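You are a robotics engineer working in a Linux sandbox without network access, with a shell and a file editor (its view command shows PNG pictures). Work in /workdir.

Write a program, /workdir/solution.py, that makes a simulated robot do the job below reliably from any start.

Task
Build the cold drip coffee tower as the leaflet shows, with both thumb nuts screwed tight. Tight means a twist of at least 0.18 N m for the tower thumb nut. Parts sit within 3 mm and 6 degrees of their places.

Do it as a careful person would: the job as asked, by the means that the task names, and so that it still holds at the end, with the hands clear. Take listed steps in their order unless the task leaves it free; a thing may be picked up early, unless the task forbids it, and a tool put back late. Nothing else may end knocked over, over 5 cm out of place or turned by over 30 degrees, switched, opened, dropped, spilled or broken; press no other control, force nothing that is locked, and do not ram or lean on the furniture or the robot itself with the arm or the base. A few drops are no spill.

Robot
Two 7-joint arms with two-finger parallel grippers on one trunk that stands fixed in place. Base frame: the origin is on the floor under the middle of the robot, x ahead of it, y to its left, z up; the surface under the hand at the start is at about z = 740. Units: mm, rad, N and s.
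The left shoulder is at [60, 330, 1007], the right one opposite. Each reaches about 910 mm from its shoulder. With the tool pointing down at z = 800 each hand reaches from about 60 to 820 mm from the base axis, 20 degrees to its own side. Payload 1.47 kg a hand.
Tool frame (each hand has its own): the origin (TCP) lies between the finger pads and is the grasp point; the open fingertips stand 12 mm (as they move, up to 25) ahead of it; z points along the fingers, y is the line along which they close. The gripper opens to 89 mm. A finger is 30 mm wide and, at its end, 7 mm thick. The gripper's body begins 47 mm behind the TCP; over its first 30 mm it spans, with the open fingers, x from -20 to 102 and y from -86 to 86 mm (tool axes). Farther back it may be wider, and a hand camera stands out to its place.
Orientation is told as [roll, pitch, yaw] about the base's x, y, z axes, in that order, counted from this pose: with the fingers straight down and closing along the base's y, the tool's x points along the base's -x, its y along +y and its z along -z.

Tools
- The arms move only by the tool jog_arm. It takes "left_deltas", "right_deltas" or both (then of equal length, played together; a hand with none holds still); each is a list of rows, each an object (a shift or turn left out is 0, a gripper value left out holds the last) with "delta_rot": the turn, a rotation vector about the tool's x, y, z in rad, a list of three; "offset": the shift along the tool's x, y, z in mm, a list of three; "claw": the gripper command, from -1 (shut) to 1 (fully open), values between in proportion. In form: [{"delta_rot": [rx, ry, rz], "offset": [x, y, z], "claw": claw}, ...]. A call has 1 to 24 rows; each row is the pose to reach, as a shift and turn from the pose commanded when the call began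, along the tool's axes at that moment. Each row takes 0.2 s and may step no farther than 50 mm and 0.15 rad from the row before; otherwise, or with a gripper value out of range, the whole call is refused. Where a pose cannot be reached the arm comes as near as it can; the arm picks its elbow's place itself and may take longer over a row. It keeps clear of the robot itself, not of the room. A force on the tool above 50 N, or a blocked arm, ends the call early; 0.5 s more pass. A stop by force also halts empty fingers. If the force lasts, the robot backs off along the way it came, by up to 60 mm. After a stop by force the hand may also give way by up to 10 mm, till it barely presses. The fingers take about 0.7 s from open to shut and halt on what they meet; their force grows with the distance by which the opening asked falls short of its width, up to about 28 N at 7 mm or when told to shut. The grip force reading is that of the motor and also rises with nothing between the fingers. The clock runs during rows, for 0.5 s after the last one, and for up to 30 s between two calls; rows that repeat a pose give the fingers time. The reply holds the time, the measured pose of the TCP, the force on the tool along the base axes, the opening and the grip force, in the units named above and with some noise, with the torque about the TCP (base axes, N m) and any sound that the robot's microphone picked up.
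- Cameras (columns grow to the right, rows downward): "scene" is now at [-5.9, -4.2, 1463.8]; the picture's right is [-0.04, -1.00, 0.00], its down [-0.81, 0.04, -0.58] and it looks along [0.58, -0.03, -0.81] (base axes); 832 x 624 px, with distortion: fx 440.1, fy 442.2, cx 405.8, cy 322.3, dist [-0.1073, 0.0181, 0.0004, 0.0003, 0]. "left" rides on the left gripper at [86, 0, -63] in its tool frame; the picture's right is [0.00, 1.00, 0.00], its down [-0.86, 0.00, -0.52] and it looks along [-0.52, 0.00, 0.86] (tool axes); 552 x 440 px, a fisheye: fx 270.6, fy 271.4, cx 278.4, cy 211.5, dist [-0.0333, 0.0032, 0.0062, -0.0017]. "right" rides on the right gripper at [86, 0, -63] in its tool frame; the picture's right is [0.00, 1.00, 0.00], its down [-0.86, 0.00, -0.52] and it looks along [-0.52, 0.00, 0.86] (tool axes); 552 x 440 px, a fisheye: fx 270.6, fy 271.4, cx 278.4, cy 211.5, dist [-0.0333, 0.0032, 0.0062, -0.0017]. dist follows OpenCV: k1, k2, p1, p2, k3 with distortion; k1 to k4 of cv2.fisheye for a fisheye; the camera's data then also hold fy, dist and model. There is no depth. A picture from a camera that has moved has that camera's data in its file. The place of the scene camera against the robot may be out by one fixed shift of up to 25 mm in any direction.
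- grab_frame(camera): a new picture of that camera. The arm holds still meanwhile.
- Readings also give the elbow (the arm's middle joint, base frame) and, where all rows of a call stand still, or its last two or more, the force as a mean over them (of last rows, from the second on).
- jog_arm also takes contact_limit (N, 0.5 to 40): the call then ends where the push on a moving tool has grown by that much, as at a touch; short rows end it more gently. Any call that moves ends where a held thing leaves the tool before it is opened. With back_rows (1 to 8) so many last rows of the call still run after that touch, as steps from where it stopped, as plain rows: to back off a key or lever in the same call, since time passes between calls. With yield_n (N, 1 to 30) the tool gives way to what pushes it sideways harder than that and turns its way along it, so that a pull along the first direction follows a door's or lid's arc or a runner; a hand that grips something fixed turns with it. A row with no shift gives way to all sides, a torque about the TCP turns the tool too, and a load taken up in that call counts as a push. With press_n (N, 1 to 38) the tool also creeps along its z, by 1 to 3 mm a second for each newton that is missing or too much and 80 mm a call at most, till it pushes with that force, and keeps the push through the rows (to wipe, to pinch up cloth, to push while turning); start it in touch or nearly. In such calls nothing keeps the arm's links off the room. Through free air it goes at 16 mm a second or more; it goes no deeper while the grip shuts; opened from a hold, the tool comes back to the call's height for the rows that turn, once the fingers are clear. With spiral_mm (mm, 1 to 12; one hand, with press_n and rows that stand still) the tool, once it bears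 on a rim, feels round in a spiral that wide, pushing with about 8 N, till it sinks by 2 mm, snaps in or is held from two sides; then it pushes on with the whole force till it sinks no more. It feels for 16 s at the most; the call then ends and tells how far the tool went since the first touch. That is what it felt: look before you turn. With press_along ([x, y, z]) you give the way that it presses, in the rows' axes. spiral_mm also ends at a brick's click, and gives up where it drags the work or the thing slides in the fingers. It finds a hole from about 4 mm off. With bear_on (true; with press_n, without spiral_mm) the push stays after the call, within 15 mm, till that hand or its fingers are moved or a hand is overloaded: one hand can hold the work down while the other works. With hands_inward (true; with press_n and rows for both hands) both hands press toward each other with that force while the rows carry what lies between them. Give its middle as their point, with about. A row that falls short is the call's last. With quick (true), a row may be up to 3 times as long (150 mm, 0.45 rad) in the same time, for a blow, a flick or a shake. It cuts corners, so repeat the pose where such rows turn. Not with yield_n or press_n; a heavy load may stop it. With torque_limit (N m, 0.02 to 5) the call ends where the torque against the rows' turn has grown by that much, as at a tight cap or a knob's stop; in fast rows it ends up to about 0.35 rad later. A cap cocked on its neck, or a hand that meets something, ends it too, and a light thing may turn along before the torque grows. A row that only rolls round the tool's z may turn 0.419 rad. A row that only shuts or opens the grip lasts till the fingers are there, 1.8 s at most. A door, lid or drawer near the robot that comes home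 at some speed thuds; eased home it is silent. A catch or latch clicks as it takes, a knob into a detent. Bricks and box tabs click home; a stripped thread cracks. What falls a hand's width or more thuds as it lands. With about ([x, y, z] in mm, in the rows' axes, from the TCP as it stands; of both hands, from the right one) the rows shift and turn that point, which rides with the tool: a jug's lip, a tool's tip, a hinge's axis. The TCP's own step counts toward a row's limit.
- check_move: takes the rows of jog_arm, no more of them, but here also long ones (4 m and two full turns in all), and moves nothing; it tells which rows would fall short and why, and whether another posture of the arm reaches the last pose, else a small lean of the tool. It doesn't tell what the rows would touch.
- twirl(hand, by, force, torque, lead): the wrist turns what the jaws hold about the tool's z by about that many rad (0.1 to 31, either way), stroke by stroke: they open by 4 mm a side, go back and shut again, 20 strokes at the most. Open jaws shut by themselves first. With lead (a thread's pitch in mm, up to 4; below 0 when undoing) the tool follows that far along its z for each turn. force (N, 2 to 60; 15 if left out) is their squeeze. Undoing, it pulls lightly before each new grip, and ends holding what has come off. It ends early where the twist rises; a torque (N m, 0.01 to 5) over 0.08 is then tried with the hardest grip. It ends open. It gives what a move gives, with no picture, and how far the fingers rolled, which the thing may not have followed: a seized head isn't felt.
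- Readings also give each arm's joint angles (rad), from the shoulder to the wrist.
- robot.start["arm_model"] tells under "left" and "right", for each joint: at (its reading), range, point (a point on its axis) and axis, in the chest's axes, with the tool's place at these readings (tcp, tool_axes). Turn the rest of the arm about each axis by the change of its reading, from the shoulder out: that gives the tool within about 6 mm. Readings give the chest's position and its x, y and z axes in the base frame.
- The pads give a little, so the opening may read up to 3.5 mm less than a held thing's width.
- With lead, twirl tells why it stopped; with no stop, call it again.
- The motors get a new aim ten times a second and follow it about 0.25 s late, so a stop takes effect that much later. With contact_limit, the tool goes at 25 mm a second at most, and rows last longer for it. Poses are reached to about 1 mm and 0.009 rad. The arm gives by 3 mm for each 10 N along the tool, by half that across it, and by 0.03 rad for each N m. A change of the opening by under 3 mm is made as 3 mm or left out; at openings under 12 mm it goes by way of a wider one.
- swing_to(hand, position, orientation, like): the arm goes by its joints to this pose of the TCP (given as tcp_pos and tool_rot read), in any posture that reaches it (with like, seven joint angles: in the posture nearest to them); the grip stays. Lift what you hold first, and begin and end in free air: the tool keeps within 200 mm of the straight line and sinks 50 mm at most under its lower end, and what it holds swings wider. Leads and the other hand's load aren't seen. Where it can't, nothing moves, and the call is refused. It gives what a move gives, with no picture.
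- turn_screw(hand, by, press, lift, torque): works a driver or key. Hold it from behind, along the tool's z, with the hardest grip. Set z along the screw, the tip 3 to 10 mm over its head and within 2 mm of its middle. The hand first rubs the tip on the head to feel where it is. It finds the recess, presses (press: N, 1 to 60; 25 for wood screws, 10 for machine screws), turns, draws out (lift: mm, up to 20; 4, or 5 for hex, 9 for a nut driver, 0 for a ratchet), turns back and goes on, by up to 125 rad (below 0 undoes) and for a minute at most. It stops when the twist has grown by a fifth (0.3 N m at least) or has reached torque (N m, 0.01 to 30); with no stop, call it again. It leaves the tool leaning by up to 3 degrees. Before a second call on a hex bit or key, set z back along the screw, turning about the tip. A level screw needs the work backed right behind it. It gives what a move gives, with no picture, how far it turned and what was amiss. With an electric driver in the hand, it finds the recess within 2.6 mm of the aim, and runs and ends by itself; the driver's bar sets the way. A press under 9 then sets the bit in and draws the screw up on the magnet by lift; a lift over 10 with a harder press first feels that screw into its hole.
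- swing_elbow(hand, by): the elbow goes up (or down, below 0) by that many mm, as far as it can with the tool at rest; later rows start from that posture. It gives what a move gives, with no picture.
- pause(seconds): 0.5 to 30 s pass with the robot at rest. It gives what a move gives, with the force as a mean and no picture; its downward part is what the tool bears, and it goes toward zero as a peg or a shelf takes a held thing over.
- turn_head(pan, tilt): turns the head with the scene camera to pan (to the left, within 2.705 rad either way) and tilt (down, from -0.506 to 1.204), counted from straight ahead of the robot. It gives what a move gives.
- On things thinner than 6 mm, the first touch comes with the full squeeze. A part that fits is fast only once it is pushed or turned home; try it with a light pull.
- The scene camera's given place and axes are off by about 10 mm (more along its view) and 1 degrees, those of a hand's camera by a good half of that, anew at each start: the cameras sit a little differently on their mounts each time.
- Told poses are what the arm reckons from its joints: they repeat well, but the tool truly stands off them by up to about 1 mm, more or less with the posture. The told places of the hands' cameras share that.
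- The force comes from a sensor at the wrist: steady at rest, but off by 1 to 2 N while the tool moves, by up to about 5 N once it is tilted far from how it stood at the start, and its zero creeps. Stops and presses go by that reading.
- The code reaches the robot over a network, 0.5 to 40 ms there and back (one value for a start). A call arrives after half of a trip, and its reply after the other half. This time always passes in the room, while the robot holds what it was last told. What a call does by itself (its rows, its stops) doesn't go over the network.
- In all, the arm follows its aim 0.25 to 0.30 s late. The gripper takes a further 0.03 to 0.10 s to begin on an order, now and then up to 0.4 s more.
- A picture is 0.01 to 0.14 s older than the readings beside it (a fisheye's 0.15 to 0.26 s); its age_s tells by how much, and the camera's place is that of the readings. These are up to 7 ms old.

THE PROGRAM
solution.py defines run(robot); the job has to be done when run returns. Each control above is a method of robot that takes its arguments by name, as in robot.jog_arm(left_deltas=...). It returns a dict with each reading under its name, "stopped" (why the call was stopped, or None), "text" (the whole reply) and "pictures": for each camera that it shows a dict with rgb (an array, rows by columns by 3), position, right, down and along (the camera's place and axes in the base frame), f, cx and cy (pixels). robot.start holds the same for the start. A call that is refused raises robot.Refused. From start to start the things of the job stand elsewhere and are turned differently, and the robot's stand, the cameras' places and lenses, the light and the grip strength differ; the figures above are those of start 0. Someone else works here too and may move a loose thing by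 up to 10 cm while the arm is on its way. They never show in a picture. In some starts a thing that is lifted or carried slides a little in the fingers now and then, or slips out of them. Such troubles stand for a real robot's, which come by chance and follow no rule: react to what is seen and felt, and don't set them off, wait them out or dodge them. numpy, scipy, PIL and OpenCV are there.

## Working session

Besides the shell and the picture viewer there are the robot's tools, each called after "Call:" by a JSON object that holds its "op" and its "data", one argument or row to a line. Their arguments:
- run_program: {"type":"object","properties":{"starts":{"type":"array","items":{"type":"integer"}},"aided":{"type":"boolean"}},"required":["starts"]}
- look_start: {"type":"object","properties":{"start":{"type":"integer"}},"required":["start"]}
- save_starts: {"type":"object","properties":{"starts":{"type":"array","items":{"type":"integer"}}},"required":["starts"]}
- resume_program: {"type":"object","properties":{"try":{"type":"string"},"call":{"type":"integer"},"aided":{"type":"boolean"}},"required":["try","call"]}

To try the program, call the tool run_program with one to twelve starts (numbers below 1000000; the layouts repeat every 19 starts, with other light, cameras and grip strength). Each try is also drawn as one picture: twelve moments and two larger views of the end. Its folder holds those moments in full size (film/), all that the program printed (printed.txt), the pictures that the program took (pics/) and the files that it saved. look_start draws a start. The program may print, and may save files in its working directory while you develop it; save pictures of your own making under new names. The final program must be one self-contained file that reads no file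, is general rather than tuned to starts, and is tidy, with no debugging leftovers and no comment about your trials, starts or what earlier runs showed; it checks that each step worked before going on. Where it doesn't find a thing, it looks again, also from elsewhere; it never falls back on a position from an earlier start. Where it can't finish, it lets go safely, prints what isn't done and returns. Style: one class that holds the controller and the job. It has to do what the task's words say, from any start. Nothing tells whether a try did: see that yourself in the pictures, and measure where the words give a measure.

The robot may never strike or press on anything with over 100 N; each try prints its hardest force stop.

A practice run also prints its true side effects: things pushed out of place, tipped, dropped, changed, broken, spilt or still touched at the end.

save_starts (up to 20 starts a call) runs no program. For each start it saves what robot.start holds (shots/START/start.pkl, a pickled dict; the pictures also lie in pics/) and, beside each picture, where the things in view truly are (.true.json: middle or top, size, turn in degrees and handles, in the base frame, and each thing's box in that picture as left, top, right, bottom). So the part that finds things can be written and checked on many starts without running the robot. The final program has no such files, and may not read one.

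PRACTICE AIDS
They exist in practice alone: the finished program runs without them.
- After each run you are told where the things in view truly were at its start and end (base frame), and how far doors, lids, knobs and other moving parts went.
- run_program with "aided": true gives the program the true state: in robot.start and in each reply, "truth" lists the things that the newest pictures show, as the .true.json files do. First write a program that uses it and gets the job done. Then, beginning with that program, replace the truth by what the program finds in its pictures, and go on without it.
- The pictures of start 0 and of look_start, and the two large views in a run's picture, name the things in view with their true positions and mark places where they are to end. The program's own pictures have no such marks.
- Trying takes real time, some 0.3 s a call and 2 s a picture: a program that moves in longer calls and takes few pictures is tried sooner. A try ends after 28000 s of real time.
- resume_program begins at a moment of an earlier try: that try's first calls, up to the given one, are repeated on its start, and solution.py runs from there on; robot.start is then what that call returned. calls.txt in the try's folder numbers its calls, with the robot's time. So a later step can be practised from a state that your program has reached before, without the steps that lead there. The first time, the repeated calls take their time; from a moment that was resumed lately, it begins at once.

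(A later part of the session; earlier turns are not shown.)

Call:
{"op": "run_program", "data": {
  "starts": [100,101,102,103,104,105,106,107,108,109,110,111],
  "aided": false
}}

```text
start 100: the program ran to its end; ended at 1446 s after 549 calls; force stops 0; side effects: drip spreader on the floor; picture: runs/026_start100/film.png
truly, at the start (base frame, mm): drip tower base middle [685.0, 16.0, 842.0], turned -128.0 degrees; coffee beaker middle [558.0, 214.0, 767.0], turned 50.0 degrees; beaker funnel middle [537.0, 67.0, 747.0], turned -86.0 degrees; amber filter cup middle [483.0, -471.0, 761.0], turned 83.0 degrees; mesh basket middle [459.0, -180.0, 758.0], turned -176.0 degrees; spreader lid middle [465.0, -345.0, 748.0], turned 81.0 degrees; brass drip nozzle middle [507.0, -22.0, 756.0], turned 128.0 degrees; blue water flask middle [672.0, -272.0, 781.0], turned -168.0 degrees; wooden flask lid middle [555.0, -332.0, 775.0], turned -89.0 degrees; tower post middle [395.0, 318.0, 777.0], turned 164.0 degrees; tower post middle [754.0, 190.0, 777.0], turned 16.0 degrees; tower post middle [649.0, 201.0, 750.0], turned 93.0 degrees; tower post middle [532.0, 479.0, 787.0], turned 144.0 degrees; tower plate middle [520.0, 458.0, 745.0], turned 79.0 degrees; tower plate middle [675.0, -343.0, 745.0], turned -88.0 degrees; tower thumb nut middle [483.0, 234.0, 747.0], turned 84.0 degrees
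truly, at the end (base frame, mm): drip tower base middle [571.0, -55.0, 842.0], turned -152.0 degrees; coffee beaker middle [571.0, -55.0, 783.0], turned 55.0 degrees; beaker funnel middle [570.0, -55.0, 812.0], turned -92.0 degrees; amber filter cup middle [571.0, -55.0, 860.0], turned 78.0 degrees; mesh basket middle [572.0, -55.0, 872.0], turned 177.0 degrees; brass drip nozzle middle [571.0, -54.0, 930.0], turned 140.0 degrees; blue water flask middle [571.0, -55.0, 966.0], turned -163.0 degrees; wooden flask lid middle [571.0, -55.0, 1004.0], turned -84.0 degrees; tower post middle [630.0, -24.0, 799.0], turned -119.0 degrees; tower post middle [513.0, -86.0, 884.0], turned 21.0 degrees; tower post middle [630.0, -23.0, 884.0], turned 17.0 degrees; tower post middle [513.0, -86.0, 799.0], turned 173.0 degrees; tower plate middle [572.0, -55.0, 842.0], turned 28.0 degrees; tower plate middle [571.0, -54.0, 927.0], turned -152.0 degrees; tower thumb nut middle [513.0, -85.0, 939.0], turned 63.0 degrees; tower thumb nut middle [630.0, -24.0, 939.0], turned -15.0 degrees
Setback: the spreader slipped out of the fingers
The tower is built and both nuts are tight.

start 101: the program ran to its end; ended at 1530 s after 643 calls; force stops 0; side effects: none; picture: runs/026_start101/film.png
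truly, at the start (base frame, mm): drip tower base middle [579.0, -117.0, 842.0], turned 0.0 degrees; coffee beaker middle [772.0, -67.0, 767.0], turned -39.0 degrees; beaker funnel middle [542.0, 100.0, 747.0], turned 137.0 degrees; amber filter cup middle [607.0, -224.0, 761.0], turned -36.0 degrees; mesh basket middle [658.0, -314.0, 758.0], turned 6.0 degrees; spreader lid middle [525.0, -335.0, 748.0], turned 3.0 degrees; brass drip nozzle middle [471.0, -552.0, 756.0], turned -31.0 degrees; blue water flask middle [717.0, -427.0, 781.0], turned 74.0 degrees; wooden flask lid middle [611.0, -528.0, 775.0], turned -92.0 degrees; tower post middle [488.0, 71.0, 777.0], turned 87.0 degrees; tower post middle [691.0, 256.0, 777.0], turned 28.0 degrees; tower post middle [499.0, -3.0, 777.0], turned 43.0 degrees; tower post middle [502.0, 200.0, 777.0], turned -130.0 degrees; tower plate middle [635.0, 42.0, 745.0], turned -97.0 degrees; tower plate middle [706.0, -461.0, 745.0], turned -83.0 degrees; tower thumb nut middle [559.0, 203.0, 747.0], turned 151.0 degrees
truly, at the end (base frame, mm): drip tower base middle [580.0, -116.0, 842.0], turned -1.0 degrees; coffee beaker middle [580.0, -115.0, 783.0], turned -18.0 degrees; beaker funnel middle [580.0, -115.0, 812.0], turned 136.0 degrees; amber filter cup middle [581.0, -115.0, 860.0], turned -24.0 degrees; mesh basket middle [581.0, -115.0, 872.0], turned 5.0 degrees; spreader lid middle [581.0, -116.0, 893.0], turned 2.0 degrees; brass drip nozzle middle [580.0, -115.0, 930.0], turned -32.0 degrees; blue water flask middle [581.0, -115.0, 966.0], turned 74.0 degrees; wooden flask lid middle [581.0, -115.0, 1004.0], turned -92.0 degrees; tower post middle [646.0, -117.0, 799.0], turned 87.0 degrees; tower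 post middle [646.0, -117.0, 884.0], turned 50.0 degrees; tower post middle [514.0, -115.0, 799.0], turned 42.0 degrees; tower post middle [514.0, -115.0, 884.0], turned -132.0 degrees; tower plate middle [581.0, -115.0, 842.0], turned 179.0 degrees; tower plate middle [580.0, -116.0, 927.0], turned -1.0 degrees; tower thumb nut middle [646.0, -117.0, 939.0], turned 136.0 degrees
Setback: the lid does not sit in the fingers as it should
The tower is built and both nuts are tight.

start 102: the program ran to its end; ended at 1143 s after 424 calls; force stops 0; side effects: none; picture: runs/026_start102/film.png
truly, at the start (base frame, mm): drip tower base middle [458.0, 27.0, 842.0], turned -99.0 degrees; coffee beaker middle [305.0, 355.0, 767.0], turned 129.0 degrees; beaker funnel middle [327.0, 265.0, 747.0], turned -20.0 degrees; amber filter cup middle [298.0, 68.0, 761.0], turned -49.0 degrees; mesh basket middle [308.0, -156.0, 758.0], turned -65.0 degrees; spreader lid middle [286.0, -401.0, 748.0], turned -119.0 degrees; brass drip nozzle middle [327.0, -8.0, 756.0], turned 93.0 degrees; blue water flask middle [292.0, -273.0, 771.0], turned -153.0 degrees; wooden flask lid middle [418.0, -361.0, 775.0], turned -95.0 degrees; tower post middle [569.0, 408.0, 777.0], turned 149.0 degrees; tower post middle [489.0, 328.0, 777.0], turned -177.0 degrees; tower post middle [499.0, 270.0, 777.0], turned -153.0 degrees; tower post middle [325.0, 454.0, 777.0], turned -99.0 degrees; tower plate middle [416.0, 255.0, 745.0], turned -97.0 degrees; tower plate middle [676.0, 94.0, 745.0], turned 0.0 degrees; tower thumb nut middle [641.0, 301.0, 747.0], turned -89.0 degrees
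truly, at the end (base frame, mm): drip tower base middle [458.0, 26.0, 842.0], turned -98.0 degrees; coffee beaker middle [458.0, 25.0, 783.0], turned 132.0 degrees; beaker funnel middle [458.0, 26.0, 812.0], turned -18.0 degrees; amber filter cup middle [459.0, 26.0, 860.0], turned -46.0 degrees; mesh basket middle [459.0, 26.0, 872.0], turned -61.0 degrees; spreader lid middle [458.0, 26.0, 893.0], turned -116.0 degrees; brass drip nozzle middle [458.0, 26.0, 930.0], turned 96.0 degrees; blue water flask middle [458.0, 26.0, 966.0], turned -150.0 degrees; wooden flask lid middle [458.0, 26.0, 1004.0], turned -94.0 degrees; tower post middle [449.0, -39.0, 884.0], turned 148.0 degrees; tower post middle [467.0, 92.0, 799.0], turned -174.0 degrees; tower post middle [468.0, 92.0, 884.0], turned -150.0 degrees; tower post middle [448.0, -39.0, 799.0], turned -106.0 degrees; tower plate middle [459.0, 27.0, 842.0], turned -98.0 degrees; tower plate middle [458.0, 26.0, 927.0], turned -98.0 degrees; tower thumb nut middle [467.0, 92.0, 939.0], turned -107.0 degrees
The tower is built and both nuts are tight.

start 103: the program ran to its end; ended at 1406 s after 542 calls; force stops 0; side effects: none; picture: runs/026_start103/film.png
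truly, at the start (base frame, mm): drip tower base middle [641.0, 102.0, 842.0], turned 89.0 degrees; coffee beaker middle [429.0, 435.0, 767.0], turned 45.0 degrees; beaker funnel middle [395.0, 146.0, 747.0], turned -81.0 degrees; amber filter cup middle [499.0, 75.0, 761.0], turned 79.0 degrees; mesh basket middle [360.0, -235.0, 758.0], turned -21.0 degrees; spreader lid middle [456.0, -419.0, 748.0], turned 96.0 degrees; brass drip nozzle middle [600.0, -358.0, 756.0], turned -126.0 degrees; blue water flask middle [557.0, -209.0, 770.0], turned -131.0 degrees; wooden flask lid middle [456.0, -273.0, 775.0], turned -107.0 degrees; tower post middle [384.0, 297.0, 777.0], turned -149.0 degrees; tower post middle [343.0, 210.0, 777.0], turned 127.0 degrees; tower post middle [581.0, 278.0, 777.0], turned 102.0 degrees; tower post middle [392.0, 75.0, 777.0], turned -21.0 degrees; tower plate middle [501.0, 214.0, 745.0], turned -74.0 degrees; tower plate middle [616.0, -154.0, 745.0], turned 82.0 degrees; tower thumb nut middle [733.0, 301.0, 747.0], turned -100.0 degrees
truly, at the end (base frame, mm): drip tower base middle [642.0, 101.0, 842.0], turned 88.0 degrees; coffee beaker middle [643.0, 101.0, 783.0], turned 44.0 degrees; beaker funnel middle [642.0, 101.0, 812.0], turned -83.0 degrees; amber filter cup middle [642.0, 102.0, 860.0], turned 77.0 degrees; mesh basket middle [643.0, 102.0, 872.0], turned -24.0 degrees; spreader lid middle [642.0, 101.0, 893.0], turned 72.0 degrees; brass drip nozzle middle [643.0, 102.0, 930.0], turned -122.0 degrees; blue water flask middle [643.0, 102.0, 966.0], turned -115.0 degrees; wooden flask lid middle [642.0, 102.0, 1004.0], turned -110.0 degrees; tower post middle [645.0, 168.0, 799.0], turned -70.0 degrees; tower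 post middle [640.0, 35.0, 884.0], turned 130.0 degrees; tower post middle [645.0, 168.0, 884.0], turned 103.0 degrees; tower post middle [640.0, 36.0, 799.0], turned -98.0 degrees; tower plate middle [642.0, 101.0, 842.0], turned -92.0 degrees; tower plate middle [643.0, 101.0, 927.0], turned 88.0 degrees; tower thumb nut middle [640.0, 35.0, 939.0], turned -120.0 degrees
Setback: the spreader slipped out of the fingers
Setback: the flask is no longer where it was
The tower is built and both nuts are tight.

start 104: the program ran to its end; ended at 1212 s after 451 calls; force stops 0; side effects: none; picture: runs/026_start104/film.png
truly, at the start (base frame, mm): drip tower base middle [439.0, -158.0, 842.0], turned 34.0 degrees; coffee beaker middle [571.0, 357.0, 767.0], turned -81.0 degrees; beaker funnel middle [450.0, 323.0, 747.0], turned 95.0 degrees; amber filter cup middle [641.0, -117.0, 761.0], turned -33.0 degrees; mesh basket middle [599.0, -491.0, 758.0], turned 79.0 degrees; spreader lid middle [351.0, -536.0, 748.0], turned 162.0 degrees; brass drip nozzle middle [617.0, -6.0, 756.0], turned -135.0 degrees; blue water flask middle [345.0, -325.0, 771.0], turned 171.0 degrees; wooden flask lid middle [490.0, -438.0, 775.0], turned -90.0 degrees; tower post middle [456.0, 24.0, 777.0], turned -149.0 degrees; tower post middle [639.0, 179.0, 777.0], turned 6.0 degrees; tower post middle [611.0, 49.0, 777.0], turned -40.0 degrees; tower post middle [443.0, 142.0, 760.0], turned -54.0 degrees; tower plate middle [468.0, 163.0, 745.0], turned -99.0 degrees; tower plate middle [591.0, -323.0, 745.0], turned 91.0 degrees; tower thumb nut middle [659.0, 251.0, 747.0], turned -37.0 degrees
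truly, at the end (base frame, mm): drip tower base middle [438.0, -158.0, 842.0], turned 33.0 degrees; coffee beaker middle [439.0, -158.0, 783.0], turned -82.0 degrees; beaker funnel middle [438.0, -158.0, 812.0], turned 95.0 degrees; amber filter cup middle [439.0, -158.0, 860.0], turned -34.0 degrees; mesh basket middle [440.0, -158.0, 872.0], turned 78.0 degrees; spreader lid middle [440.0, -158.0, 893.0], turned 160.0 degrees; brass drip nozzle middle [439.0, -158.0, 930.0], turned -138.0 degrees; blue water flask middle [440.0, -158.0, 966.0], turned 169.0 degrees; wooden flask lid middle [440.0, -158.0, 1004.0], turned -91.0 degrees; tower post middle [383.0, -194.0, 799.0], turned -160.0 degrees; tower post middle [383.0, -194.0, 884.0], turned 9.0 degrees; tower post middle [494.0, -122.0, 799.0], turned 4.0 degrees; tower post middle [494.0, -123.0, 884.0], turned -82.0 degrees; tower plate middle [439.0, -158.0, 927.0], turned -147.0 degrees; tower plate middle [439.0, -158.0, 842.0], turned 33.0 degrees; tower thumb nut middle [494.0, -122.0, 939.0], turned -58.0 degrees
The tower is built and both nuts are tight.

start 105: the program ran to its end; ended at 1416 s after 577 calls; force stops 0; side effects: none; picture: runs/026_start105/film.png
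truly, at the start (base frame, mm): drip tower base middle [633.0, -48.0, 842.0], turned 168.0 degrees; coffee beaker middle [385.0, 363.0, 767.0], turned 162.0 degrees; beaker funnel middle [427.0, -77.0, 747.0], turned 171.0 degrees; amber filter cup middle [394.0, -306.0, 761.0], turned -48.0 degrees; mesh basket middle [605.0, -399.0, 758.0], turned -108.0 degrees; spreader lid middle [486.0, -447.0, 748.0], turned 95.0 degrees; brass drip nozzle middle [438.0, -460.0, 756.0], turned 171.0 degrees; blue water flask middle [680.0, -202.0, 781.0], turned 63.0 degrees; wooden flask lid middle [522.0, -329.0, 775.0], turned -75.0 degrees; tower post middle [537.0, 445.0, 777.0], turned 104.0 degrees; tower post middle [486.0, 172.0, 787.0], turned 30.0 degrees; tower post middle [437.0, 114.0, 787.0], turned 97.0 degrees; tower post middle [720.0, 235.0, 777.0], turned 0.0 degrees; tower plate middle [462.0, 176.0, 745.0], turned -110.0 degrees; tower plate middle [681.0, -231.0, 745.0], turned -64.0 degrees; tower thumb nut middle [437.0, 298.0, 747.0], turned -14.0 degrees
truly, at the end (base frame, mm): drip tower base middle [578.0, -37.0, 842.0], turned 169.0 degrees; coffee beaker middle [578.0, -36.0, 783.0], turned 162.0 degrees; beaker funnel middle [578.0, -36.0, 812.0], turned -178.0 degrees; amber filter cup middle [578.0, -37.0, 860.0], turned -47.0 degrees; mesh basket middle [578.0, -37.0, 872.0], turned -109.0 degrees; spreader lid middle [578.0, -38.0, 893.0], turned 95.0 degrees; brass drip nozzle middle [577.0, -38.0, 930.0], turned 171.0 degrees; blue water flask middle [577.0, -38.0, 966.0], turned 63.0 degrees; wooden flask lid middle [578.0, -37.0, 1004.0], turned -76.0 degrees; tower post middle [514.0, -24.0, 884.0], turned 103.0 degrees; tower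 post middle [643.0, -51.0, 799.0], turned 142.0 degrees; tower post middle [514.0, -25.0, 799.0], turned 18.0 degrees; tower post middle [643.0, -51.0, 884.0], turned -24.0 degrees; tower plate middle [578.0, -37.0, 842.0], turned 169.0 degrees; tower plate middle [578.0, -37.0, 927.0], turned -12.0 degrees; tower thumb nut middle [513.0, -24.0, 939.0], turned -33.0 degrees
The tower is built and both nuts are tight.

start 106: the program ran to its end; ended at 1423 s after 545 calls; force stops 0; side effects: none; picture: runs/026_start106/film.png
truly, at the start (base frame, mm): drip tower base middle [482.0, 121.0, 842.0], turned 14.0 degrees; coffee beaker middle [316.0, 181.0, 767.0], turned -72.0 degrees; beaker funnel middle [472.0, 464.0, 747.0], turned -70.0 degrees; amber filter cup middle [472.0, -18.0, 761.0], turned 4.0 degrees; mesh basket middle [335.0, -414.0, 758.0], turned -170.0 degrees; spreader lid middle [333.0, -282.0, 748.0], turned -116.0 degrees; brass drip nozzle middle [347.0, -218.0, 754.0], turned 24.0 degrees; blue water flask middle [365.0, -17.0, 771.0], turned 131.0 degrees; wooden flask lid middle [460.0, -237.0, 775.0], turned -103.0 degrees; tower post middle [341.0, 406.0, 777.0], turned -120.0 degrees; tower post middle [624.0, 373.0, 750.0], turned -86.0 degrees; tower post middle [528.0, 267.0, 789.0], turned 114.0 degrees; tower post middle [336.0, 102.0, 777.0], turned -112.0 degrees; tower plate middle [375.0, 287.0, 745.0], turned -15.0 degrees; tower plate middle [580.0, -295.0, 745.0], turned -93.0 degrees; tower thumb nut middle [654.0, 321.0, 747.0], turned -171.0 degrees
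truly, at the end (base frame, mm): drip tower base middle [482.0, 121.0, 842.0], turned 14.0 degrees; coffee beaker middle [482.0, 121.0, 783.0], turned -70.0 degrees; beaker funnel middle [482.0, 121.0, 812.0], turned -68.0 degrees; amber filter cup middle [481.0, 120.0, 860.0], turned 6.0 degrees; mesh basket middle [482.0, 120.0, 872.0], turned -168.0 degrees; spreader lid middle [482.0, 119.0, 893.0], turned -113.0 degrees; brass drip nozzle middle [482.0, 120.0, 930.0], turned 26.0 degrees; blue water flask middle [481.0, 120.0, 966.0], turned 134.0 degrees; wooden flask lid middle [482.0, 120.0, 1004.0], turned -101.0 degrees; tower post middle [547.0, 137.0, 799.0], turned -107.0 degrees; tower post middle [418.0, 105.0, 799.0], turned 104.0 degrees; tower post middle [418.0, 106.0, 884.0], turned -109.0 degrees; tower plate middle [481.0, 120.0, 927.0], turned 14.0 degrees; tower plate middle [482.0, 121.0, 842.0], turned 14.0 degrees; tower thumb nut middle [418.0, 106.0, 939.0], turned 174.0 degrees; tower thumb nut middle [546.0, 137.0, 939.0], turned -152.0 degrees
Setback: the fingers missed the plate
The tower is built and both nuts are tight.

start 107: the program ran to its end; ended at 1237 s after 465 calls; force stops 0; side effects: none; picture: runs/026_start107/film.png
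truly, at the start (base frame, mm): drip tower base middle [622.0, 53.0, 842.0], turned -86.0 degrees; coffee beaker middle [470.0, 55.0, 767.0], turned 173.0 degrees; beaker funnel middle [399.0, 148.0, 747.0], turned -66.0 degrees; amber filter cup middle [505.0, -60.0, 761.0], turned -39.0 degrees; mesh basket middle [434.0, -384.0, 758.0], turned 96.0 degrees; spreader lid middle [374.0, -261.0, 748.0], turned -16.0 degrees; brass drip nozzle middle [376.0, 0.0, 756.0], turned -17.0 degrees; blue water flask middle [719.0, -312.0, 771.0], turned -100.0 degrees; wooden flask lid middle [538.0, -286.0, 775.0], turned -62.0 degrees; tower post middle [540.0, 439.0, 777.0], turned 117.0 degrees; tower post middle [490.0, 297.0, 777.0], turned 158.0 degrees; tower post middle [719.0, 218.0, 777.0], turned -107.0 degrees; tower post middle [474.0, 157.0, 777.0], turned -179.0 degrees; tower plate middle [544.0, 257.0, 745.0], turned -97.0 degrees; tower plate middle [678.0, -159.0, 745.0], turned -86.0 degrees; tower thumb nut middle [742.0, 392.0, 747.0], turned -26.0 degrees
truly, at the end (base frame, mm): drip tower base middle [623.0, 53.0, 842.0], turned -87.0 degrees; coffee beaker middle [622.0, 53.0, 783.0], turned 175.0 degrees; beaker funnel middle [623.0, 53.0, 812.0], turned -34.0 degrees; amber filter cup middle [624.0, 53.0, 860.0], turned -37.0 degrees; mesh basket middle [624.0, 54.0, 872.0], turned 99.0 degrees; spreader lid middle [624.0, 54.0, 893.0], turned -14.0 degrees; brass drip nozzle middle [623.0, 54.0, 930.0], turned -14.0 degrees; blue water flask middle [622.0, 54.0, 966.0], turned -98.0 degrees; wooden flask lid middle [622.0, 54.0, 1004.0], turned -83.0 degrees; tower post middle [620.0, 119.0, 799.0], turned 167.0 degrees; tower post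 middle [619.0, 119.0, 884.0], turned 160.0 degrees; tower post middle [626.0, -12.0, 884.0], turned -104.0 degrees; tower post middle [625.0, -13.0, 799.0], turned 108.0 degrees; tower plate middle [623.0, 53.0, 842.0], turned -87.0 degrees; tower plate middle [622.0, 54.0, 927.0], turned -87.0 degrees; tower thumb nut middle [626.0, -13.0, 939.0], turned -37.0 degrees
The tower is built and both nuts are tight.

start 108: the program ran to its end; ended at 1485 s after 575 calls; force stops 0; side effects: none; picture: runs/026_start108/film.png
truly, at the start (base frame, mm): drip tower base middle [531.0, 26.0, 842.0], turned -97.0 degrees; coffee beaker middle [405.0, 420.0, 767.0], turned 126.0 degrees; beaker funnel middle [682.0, 36.0, 747.0], turned -66.0 degrees; amber filter cup middle [392.0, -294.0, 761.0], turned 125.0 degrees; mesh basket middle [604.0, -135.0, 758.0], turned 145.0 degrees; spreader lid middle [399.0, -55.0, 748.0], turned 108.0 degrees; brass drip nozzle middle [509.0, -481.0, 756.0], turned -40.0 degrees; blue water flask middle [500.0, -211.0, 770.0], turned -176.0 degrees; wooden flask lid middle [478.0, -404.0, 775.0], turned -94.0 degrees; tower post middle [687.0, 125.0, 777.0], turned -69.0 degrees; tower post middle [699.0, 161.0, 777.0], turned 89.0 degrees; tower post middle [626.0, 243.0, 789.0], turned -117.0 degrees; tower post middle [707.0, -132.0, 777.0], turned -79.0 degrees; tower plate middle [420.0, 232.0, 745.0], turned -123.0 degrees; tower plate middle [646.0, -431.0, 745.0], turned -78.0 degrees; tower thumb nut middle [549.0, 250.0, 747.0], turned 97.0 degrees
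truly, at the end (base frame, mm): drip tower base middle [531.0, 27.0, 842.0], turned -98.0 degrees; coffee beaker middle [531.0, 26.0, 783.0], turned 129.0 degrees; beaker funnel middle [532.0, 26.0, 812.0], turned -62.0 degrees; amber filter cup middle [530.0, 26.0, 860.0], turned 128.0 degrees; mesh basket middle [531.0, 26.0, 872.0], turned 144.0 degrees; spreader lid middle [531.0, 27.0, 893.0], turned 110.0 degrees; brass drip nozzle middle [531.0, 26.0, 930.0], turned -44.0 degrees; blue water flask middle [531.0, 26.0, 966.0], turned -166.0 degrees; wooden flask lid middle [531.0, 27.0, 1004.0], turned -95.0 degrees; tower post middle [540.0, 92.0, 884.0], turned -55.0 degrees; tower post middle [540.0, 92.0, 799.0], turned 40.0 degrees; tower post middle [522.0, -38.0, 799.0], turned -128.0 degrees; tower post middle [522.0, -39.0, 884.0], turned -75.0 degrees; tower plate middle [530.0, 27.0, 842.0], turned -98.0 degrees; tower plate middle [531.0, 26.0, 927.0], turned -98.0 degrees; tower thumb nut middle [540.0, 92.0, 939.0], turned 104.0 degrees
Setback: the fingers missed the nut
Setback: the nut slipped out of the fingers
Setback: the nozzle slipped out of the fingers
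The tower is built and both nuts are tight.

start 109: the program ran to its end; ended at 2560 s after 1071 calls; force stops 0; side effects: none; picture: runs/026_start109/film.png
truly, at the start (base frame, mm): drip tower base middle [452.0, 74.0, 842.0], turned 85.0 degrees; coffee beaker middle [325.0, 240.0, 767.0], turned 79.0 degrees; beaker funnel middle [278.0, 374.0, 747.0], turned -175.0 degrees; amber filter cup middle [297.0, -40.0, 761.0], turned -143.0 degrees; mesh basket middle [314.0, -266.0, 758.0], turned 54.0 degrees; spreader lid middle [382.0, -393.0, 748.0], turned 156.0 degrees; brass drip nozzle middle [499.0, -83.0, 759.0], turned -101.0 degrees; blue water flask middle [496.0, -204.0, 766.0], turned 91.0 degrees; wooden flask lid middle [408.0, -221.0, 775.0], turned -100.0 degrees; tower post middle [341.0, 506.0, 777.0], turned 76.0 degrees; tower post middle [405.0, 429.0, 787.0], turned -13.0 degrees; tower post middle [318.0, 430.0, 777.0], turned -81.0 degrees; tower post middle [453.0, 270.0, 777.0], turned -70.0 degrees; tower plate middle [433.0, 461.0, 745.0], turned -98.0 degrees; tower plate middle [576.0, -202.0, 745.0], turned -94.0 degrees; tower thumb nut middle [462.0, 244.0, 747.0], turned -151.0 degrees
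truly, at the end (base frame, mm): drip tower base middle [451.0, 74.0, 842.0], turned 85.0 degrees; coffee beaker middle [451.0, 74.0, 783.0], turned 75.0 degrees; beaker funnel middle [451.0, 74.0, 812.0], turned 78.0 degrees; amber filter cup middle [452.0, 74.0, 860.0], turned -147.0 degrees; mesh basket middle [452.0, 74.0, 872.0], turned 50.0 degrees; spreader lid middle [453.0, 74.0, 893.0], turned 151.0 degrees; brass drip nozzle middle [452.0, 75.0, 930.0], turned -128.0 degrees; blue water flask middle [450.0, 74.0, 963.0], turned 69.0 degrees; wooden flask lid middle [408.0, -221.0, 775.0], turned -100.0 degrees; tower post middle [457.0, 140.0, 884.0], turned 59.0 degrees; tower post middle [445.0, 8.0, 799.0], turned -26.0 degrees; tower post middle [446.0, 8.0, 884.0], turned -89.0 degrees; tower post middle [457.0, 139.0, 799.0], turned -87.0 degrees; tower plate middle [452.0, 74.0, 842.0], turned -95.0 degrees; tower plate middle [452.0, 75.0, 927.0], turned -95.0 degrees; tower thumb nut middle [457.0, 140.0, 939.0], turned -175.0 degrees
Setback: nothing bears the post in its seat
Setback: the flask does not go into its seat
Setback: the flask is no longer where it was
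Setback: the flask does not sit as it should
Setback: no flask was found
Setback: no flask was found
Setback: no flask was found
Not done: flask not built in, lid not built in

start 110: the program ran to its end; ended at 1297 s after 658 calls; force stops 0; side effects: none; picture: runs/026_start110/film.png
truly, at the start (base frame, mm): drip tower base middle [712.0, 57.0, 842.0], turned -178.0 degrees; coffee beaker middle [496.0, 212.0, 767.0], turned 170.0 degrees; beaker funnel middle [456.0, 487.0, 747.0], turned -72.0 degrees; amber filter cup middle [548.0, 43.0, 761.0], turned -94.0 degrees; mesh basket middle [413.0, 30.0, 758.0], turned -83.0 degrees; spreader lid middle [473.0, -395.0, 748.0], turned 152.0 degrees; brass drip nozzle middle [481.0, -21.0, 756.0], turned -8.0 degrees; blue water flask middle [609.0, -413.0, 771.0], turned 170.0 degrees; wooden flask lid middle [520.0, -255.0, 775.0], turned -96.0 degrees; tower post middle [556.0, 458.0, 777.0], turned 163.0 degrees; tower post middle [794.0, 152.0, 777.0], turned 58.0 degrees; tower post middle [510.0, 393.0, 777.0], turned 84.0 degrees; tower post middle [611.0, 272.0, 760.0], turned 168.0 degrees; tower plate middle [600.0, 235.0, 745.0], turned -98.0 degrees; tower plate middle [666.0, -116.0, 745.0], turned 104.0 degrees; tower thumb nut middle [572.0, 362.0, 747.0], turned 170.0 degrees
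truly, at the end (base frame, mm): drip tower base middle [576.0, 56.0, 842.0], turned -180.0 degrees; coffee beaker middle [576.0, 57.0, 783.0], turned 175.0 degrees; beaker funnel middle [576.0, 58.0, 812.0], turned -70.0 degrees; amber filter cup middle [441.0, 240.0, 761.0], turned -94.0 degrees; mesh basket middle [413.0, 30.0, 758.0], turned -83.0 degrees; spreader lid middle [473.0, -395.0, 748.0], turned 152.0 degrees; brass drip nozzle middle [440.0, -60.0, 757.0], turned -7.0 degrees; blue water flask middle [609.0, -413.0, 771.0], turned 170.0 degrees; wooden flask lid middle [520.0, -255.0, 775.0], turned -96.0 degrees; tower post middle [510.0, 55.0, 799.0], turned 178.0 degrees; tower post middle [794.0, 152.0, 777.0], turned 58.0 degrees; tower post middle [616.0, 42.0, 857.0], turned 84.0 degrees; tower plate middle [577.0, 55.0, 842.0], turned 180.0 degrees; tower plate middle [666.0, -116.0, 745.0], turned 104.0 degrees; tower thumb nut middle [572.0, 362.0, 747.0], turned 170.0 degrees; tower thumb nut middle [476.0, 150.0, 747.0], turned 98.0 degrees
Setback: the beaker is no longer where it was
Setback: the lid is no longer where it was
Setback: the cup met something over its seat
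Setback: the cup met something over its seat
Setback: the cup met something over its seat
Setback: the cup met something over its seat
Setback: the cup met something over its seat
Not done: cup not built in, basket not built in, spreader not built in, post not built in, post not built in, plate not built in, nut not built in, nut not built in, nozzle not built in, flask not built in, lid not built in

start 111: the program ran to its end; ended at 1358 s after 543 calls; force stops 0; side effects: none; picture: runs/026_start111/film.png
truly, at the start (base frame, mm): drip tower base middle [641.0, 50.0, 842.0], turned -9.0 degrees; coffee beaker middle [728.0, 176.0, 767.0], turned -83.0 degrees; beaker funnel middle [497.0, 421.0, 747.0], turned -98.0 degrees; amber filter cup middle [425.0, 163.0, 761.0], turned 29.0 degrees; mesh basket middle [550.0, -437.0, 758.0], turned 22.0 degrees; spreader lid middle [446.0, -226.0, 748.0], turned -149.0 degrees; brass drip nozzle middle [622.0, -189.0, 756.0], turned 39.0 degrees; blue water flask middle [384.0, -348.0, 771.0], turned 45.0 degrees; wooden flask lid middle [542.0, -352.0, 775.0], turned -90.0 degrees; tower post middle [616.0, 416.0, 777.0], turned -63.0 degrees; tower post middle [467.0, 334.0, 777.0], turned 119.0 degrees; tower post middle [405.0, 453.0, 777.0], turned -86.0 degrees; tower post middle [636.0, 469.0, 777.0], turned 75.0 degrees; tower plate middle [519.0, 241.0, 745.0], turned -92.0 degrees; tower plate middle [656.0, -356.0, 745.0], turned 113.0 degrees; tower thumb nut middle [575.0, 277.0, 747.0], turned 87.0 degrees
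truly, at the end (base frame, mm): drip tower base middle [562.0, 62.0, 842.0], turned -9.0 degrees; coffee beaker middle [562.0, 62.0, 783.0], turned -81.0 degrees; beaker funnel middle [562.0, 63.0, 812.0], turned -96.0 degrees; amber filter cup middle [562.0, 63.0, 860.0], turned 31.0 degrees; brass drip nozzle middle [562.0, 63.0, 930.0], turned 41.0 degrees; blue water flask middle [562.0, 63.0, 966.0], turned 46.0 degrees; wooden flask lid middle [562.0, 62.0, 1004.0], turned -87.0 degrees; tower post middle [497.0, 73.0, 799.0], turned 144.0 degrees; tower post middle [627.0, 52.0, 799.0], turned -39.0 degrees; tower post middle [497.0, 73.0, 884.0], turned 77.0 degrees; tower plate middle [562.0, 63.0, 927.0], turned -9.0 degrees; tower plate middle [563.0, 63.0, 842.0], turned 171.0 degrees; tower thumb nut middle [497.0, 72.0, 939.0], turned -24.0 degrees; drilled wooden block middle [542.0, -284.0, 751.0], turned -90.0 degrees
Setback: the fingers missed the plate
The tower is built and both nuts are tight.
```

```bash
cd /workdir; ls runs/026_start100 runs/026_start100/film; ls runs/026_start100/pics | wc -l; head -c 1500 runs/026_start100/calls.txt; cat exp.py
```

```text
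runs/026_start100:
calls.txt
film
film.png
pics
printed.txt
solution.py

runs/026_start100/film:
00_0s.png
01_39s.png
02_101s.png
03_152s.png
04_217s.png
05_308s.png
06_433s.png
07_602s.png
08_848s.png
09_1022s.png
10_1227s.png
11_1446s.png
262
1 1.2 s jog_arm
2 3.0 s jog_arm
3 6.4 s swing_to
4 9.8 s swing_to
5 11.2 s jog_arm
6 11.3 s grab_frame
7 13.4 s jog_arm
8 13.4 s grab_frame
9 16.9 s jog_arm
10 16.9 s grab_frame
11 20.3 s jog_arm
12 20.3 s grab_frame
13 23.6 s jog_arm
14 23.6 s grab_frame
15 26.4 s jog_arm
16 26.4 s grab_frame
17 29.6 s jog_arm
18 29.7 s grab_frame
19 32.5 s jog_arm
20 32.5 s grab_frame
21 35.0 s jog_arm
22 36.0 s swing_to
23 38.5 s jog_arm
24 38.6 s grab_frame
25 41.4 s jog_arm
26 41.4 s grab_frame
27 45.6 s jog_arm
28 45.7 s grab_frame
29 49.1 s jog_arm
30 49.1 s grab_frame
31 52.4 s jog_arm
32 52.4 s grab_frame
33 55.2 s jog_arm
34 55.2 s grab_frame
35 58.5 s jog_arm
36 58.5 s grab_frame
37 61.3 s jog_arm
38 61.4 s grab_frame
39 63.8 s jog_arm
40 64.8 s swing_to
41 94.8 s check_move
42 98.3 s jog_arm
43 99.4 s jog_arm
44 99.5 s grab_frame
45 100.5 s jog_arm
46 104.7 s jog_arm
47 106.1 s jog_arm
48 107.9 s jog_arm
49 109.3 s jog_arm
50 109.3 s grab_frame
51 110.4 s jog_arm
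52 114.2 s jog_arm
53 116.7 s jog_arm
54 117.8 s jog_arm
55 119.6 s jog_arm
56 119.6 s grab_frame
57 120.8 s jog_arm
58 124.1 s jog_arm
59 124.9 s swing_to
60 132.1 s check_move
61 135.7 s jog_arm
62 136.9 s jog_arm
63 136.9 s grab_frame
64 138.0 s jog_arm
65 142.2 s jog_arm
66 143.6 s jog_arm
67 145.3 s jog_arm
68 147.4 s jog_arm
69 147.4 s grab_frame
70 148.5 s jog_arm
71 152.3 s jog_arm
72 155.1 s jog_arm
73 156.3 s jog_arm
74 158.1 s jog_arm
75 158.1 s grab_frame
76 159.3 s jog_arm
77 162.5 s jog_arm
78 163.5 s swing_
# ======================= development only =======================
import os, pickle, sys, time, traceback
FAST, DROPS, SCRAMBLE = False, 0, False
import resource
class Enough(BaseException): pass
class Counter:
    def __init__(s, robot, n): s._r, s.n, s.start, s.Refused = robot, n, robot.start, robot.Refused
    def __getattr__(s, name):
        f = getattr(s._r, name)
        def call(**kw):
            s.n += 1
            if name == 'jog_arm' and s.__dict__.get('drop') is not None:
                for row in [v for k, v in kw.items() if k.endswith('_deltas')][0]:
                    s.drop[0] -= 1
                    if s.drop[0] == 0: row['claw'] = min(2 * (s.drop[1] + 8) / 89 - 1, 1); LOG.write('!! FORCED DROP\n')
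                    if s.drop[0] == -2: row['claw'] = -1.0
                if s.drop[0] <= -2: s.drop = None
            r = f(**kw); s.last = r
            for t in r.get('truth', []) if name == 'grab_frame' else (): s.__dict__.setdefault('seen', {})[t['name'], tuple(np.round(np.array(t['centre']) / 8))] = t
            if name == 'check_move': LOG.write(f"   #{s.n} check {r['text'][:150]!r}\n")
            elif name != 'grab_frame':
                h = kw.get('hand') or [k for k in kw if k.endswith('_deltas')][0][:-7]
                LOG.write(f"   #{s.n} {name} {h[0]} t{r['t']:.0f} {r[h+'_tcp_pos']} {r[h+'_tool_rot']} F{r[h+'_contact_force']} w{r[h+'_grip_width']} {kw.get('contact_limit','')} {(r['stopped'] or '')[:60]}"+(f" q{r[h+'_joint angles']}" if name=='swing_to' or not kw.get('contact_limit') else '')+"\n")
            else: s.pics = s.__dict__.get('pics', 0) + 1; LOG.write(f"   #{s.n} pic {kw['camera']} no.{s.pics}\n")
            LOG.flush()
            return r
        return call
def log(*a): LOG.write(' '.join(map(str, a)) + '\n'); LOG.flush()
def plain(x):
    if isinstance(x, Record): return {'__rec__': {k: plain(v) for k, v in vars(x).items()}}
    return x
STATE = ('mount', 'table', 'top', 'clutter', 'features', 'tight', 'mapped')
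def dump(T):
    return dict({k: getattr(T, k) for k in STATE}, arms={h: vars(a) for h, a in T.arms.items()}, things=[vars(t) for t in T.things], tower=[T.things.index(t) for t in T.tower])
def restore(T, d):
    for k in STATE: setattr(T, k, d.get(k, k == 'mapped'))
    T.arms = {h: Record(**a) for h, a in d['arms'].items()}; T.things = [Record(**t) for t in d['things']]; T.tower = [T.things[i] for i in d['tower']]
def short(t): return f"{t.kind}{np.round(t.p,1)}t{np.degrees(np.arccos(np.clip(t.R[2,2],-1,1))):.1f}"
class Dev(ColdDripTower):
    def install(s, kind, foot, along):
        log(f"== {kind} {foot} {along} call {s.robot.n} real {time.time()-T0:.0f}"); print(kind[:3], end=' ')
        s.save(); super().install(kind, foot, along)
    def save(s):
        d = dump(s)
        if os.path.exists('clutter.pkl'): d['clutter'] = None
        else: pickle.dump(s.clutter.astype(np.float32) if s.clutter is not None else None, open('clutter.pkl', 'wb')); d['clutter'] = None
        pickle.dump(d, open(f'state_{s.robot.n}.pkl', 'wb'))
    def lift(s, hand, by, step=25.0, touch=None):
        if s.load is not None and by == HOVER and step == 14.0:
            s.picks = getattr(s, 'picks', 0) + 1
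            if s.picks in s.drill: s.robot.drop = [s.drill[s.picks], s.width(hand)]
        return super().lift(hand, by, step, touch)
    def aim_at(s, seat, faith):
        if s.robot.__dict__.get('drop') and s.robot.drop[0] > 0: s.robot.drop = None
        super().aim_at(seat, faith)
    def survey(s, *a):
        log('== survey', s.robot.n); s.robot.seen = {}
        if s.tower: s.save()
        super().survey(*a)
        log('truth', ' '.join(f"{t['name'].split()[-1]}{t['centre']}t{t['tilt']}" for t in s.robot.seen.values() if t['tilt'] > 1 or t['foot_top_z'][0] > 745 or t['foot_top_z'][0] < 700))
        log('found', ' '.join(f"{short(t)}s{getattr(t,'score',0):.2f}" for t in s.things), 'missing', [k for k in SHAPES if s.missing(k)], s.table)
    def pick(s, p):
        s.before = None
        log(f"pick {p.hand} {short(p.part)} tilt {np.degrees(p.grasp.tilt):.0f} grasp {p.grasp.p.round(1)} open {p.opening} pick {p.pick.round(2)} place {p.place.round(2)}"); super().pick(p)
    def support(s, things, views, others=()):
        r = super().support(things, views, others); who = sys._getframe(1).f_code.co_name
        if who == 'measure': who = sys._getframe(2).f_code.co_name
        if who in ('confirm', 'gauge', 'fit_tower', 'sits', 'moved_near'): log(f"  {who} {short(things[0])} s{r[0]:.2f} n{r[1]}")
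        return r
    def look(s, hand):
        v = super().look(hand); s.audit(s.robot.last.get('truth', []))
        if s.tower: pickle.dump(dict(things=[vars(t).copy() for t in s.things], mount=s.mount, opening=v.opening, tower=[s.things.index(t) for t in s.tower]), open(f'look_{s.robot.pics}.pkl', 'wb'))
        return v
    def audit(s, truth):
        known = s.__dict__.setdefault('known_truth', {})
        for t in truth:
            c, old = np.array(t['centre'], float), known.setdefault(t['name'], [])
            if s.load is not None and np.linalg.norm(c - s.middle(s.load.thing)) < 12: continue
            d = [np.linalg.norm(c - o) for o in old]
            if d and min(d) < 1.9: continue
            if d and min(d) < 60: log(f"?? MOVED {t['name']} {old[int(np.argmin(d))]} -> {c} t{t['tilt']} call {s.robot.n}"); old.pop(int(np.argmin(d)))
            old.append(c)
    def go(s, hand, path, step=40.0, touch=None):
        if not touch and s.tower:
            here = s.pose(hand); P = s.between([here] + path, 3, 0.03)
            if np.abs(P[:, :2] - here[:2]).max() > 8 and np.abs(np.diff(P[:, 3])).max() < 1:
                r = s.room(P, s.width(hand), s.obstacles(hand), s.load).min(1)
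                if r.min() < 2: log(f"?? TIGHT {sys._getframe(1).f_code.co_name} {r.min():.1f} at {P[r.argmin()].round(1)} first {r[0]:.1f} last {r[-1]:.1f} call {s.robot.n}")
        return super().go(hand, path, step, touch)
    def gauge(s, view, faith=1.0):
        a = s.load.p.copy(); super().gauge(view, faith); log(f"  load {s.load.p.round(1)} change {(s.load.p-a).round(1)}")
    def sight(s, seat, views):
        super().sight(seat, views); log(f"  seat {seat.p.round(1)} yaw {s.yaw(seat):.3f}")
    def sink(s, foot, step):
        r = super().sink(foot, step); log(f"  sink to {foot:.1f} -> {s.load.thing.p.round(1)} {r}"); return r
    def centre(s, seat):
        a = s.load.thing.p.copy(); super().centre(seat); log(f'  centre {a.round(1)} -> {s.load.thing.p.round(1)} axis {s.tower[0].p.round(1)}')
    def tighten(s, plan):
        return True if FAST else super().tighten(plan)
    def sits(s, seat, views):
        if FAST and seat.kind == 'nut': seat = Record(**dict(vars(seat), foot=seat.foot + 7))
        r = super().sits(seat, views); return r
    def attempt(s, f):
        for _ in range(4):
            try: return f()
            except (Trouble, s.robot.Refused) as e:
                print(f'Setback: {e}')
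                try: s.clear_hands(); s.survey()
                except (Trouble, s.robot.Refused) as e: print(f'Setback2: {e}'); s.clear_hands(); s.survey()
    def scramble(s, kinds):
        s.survey()
        for kind in kinds:
            keep, n = LEANS.get(kind, (90,)), SHAPES[kind].count
            if not s.loose(kind): continue
            last = lambda: s.loose(kind)[-1]
            for lean in (108,) if kind in ('funnel', 'spreader') else (125,) if kind == 'lid' else (101, 165):
                LEANS[kind] = (lean,); log('== SCRAMBLE', kind, lean); s.save()
                def tip():
                    part = last(); found = s.plan_righting(part)
                    if not found: return log('!! cannot scramble')
                    s.pick(found[0]); s.set_down(found[1:]); s.things.remove(part); s.survey()
                if s.loose(kind): s.attempt(tip)
            LEANS[kind] = keep; log('== RIGHT', kind)
            if kind == 'nut':
                other = s.loose('nut')[0]; ready = s.ready; s.ready = lambda p: p is not other
                s.attempt(lambda: s.install('nut', 192, -ROD_X)); s.ready = ready; continue
            for _ in range(5):
                if not s.loose(kind) or s.tilt(last()) < 5: break
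                s.save()
                if not s.attempt(lambda: s.ready(last()) and s.relocate(last()) or s.right(last())): log('!! cannot right'); break
            log('== DONE', s.loose(kind) and short(last()))
    def clear_hands(s):
        log('== clear', s.robot.n); super().clear_hands()
MIX = [("funnel", "beaker", "nut"), ("lid", "basket", "nut"), ("spreader", "cup", "nozzle"), ("lid", "flask", "funnel"), ("spreader", "beaker", "nut")]
def run(robot):
    global LOG, T0, print
    LOG, T0 = open('log.txt', 'w'), time.time(); np.set_printoptions(suppress=True, linewidth=200)
    import builtins
    said = []
    def print(*a, **k):
        builtins.print(*a, **k); k or log('!!', *a); k or said.append(a)
        if not k and (said[-2:] == [a, a] and 'slipped' not in a[0] or time.time() - T0 > 5000): raise Enough()
    rng = np.random.default_rng(int(abs(robot.start['left_tcp_pos'][0] * 1000 + robot.start['right_tcp_pos'][1] * 10)))
    Dev.drill = {int(i): int(rng.integers(3, 24)) for i in rng.choice(np.arange(1, 17 + DROPS), DROPS, replace=False)}
    try:
        if 'arm_model' in robot.start and robot.start['t'] == 0: T = Dev(Counter(robot, 0)); (T.unfold(), T.scramble(MIX[int(rng.integers(99)) % len(MIX)])) if SCRAMBLE else T.build()
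        else:
            d, n = open('/workdir/resume.txt').read().split(); st = pickle.load(open(f'/workdir/runs/{d}/state_{n}.pkl', 'rb'))
            st['clutter'] = pickle.load(open(f'/workdir/runs/{d}/clutter.pkl', 'rb'))
            robot.start = dict(pickle.load(open('/workdir/shots/0/start.pkl', 'rb')), **robot.start)
            T = Dev(Counter(robot, int(n))); restore(T, st); T.unfolded = True; T.build()
    except Enough: pass
    except Exception:
        log(traceback.format_exc()); raise
    log('real', round(time.time() - T0), 'cpu', round(time.process_time()), 'rss', resource.getrusage(resource.RUSAGE_SELF).ru_maxrss // 1024, 'began', round(T0) % 100000)
```

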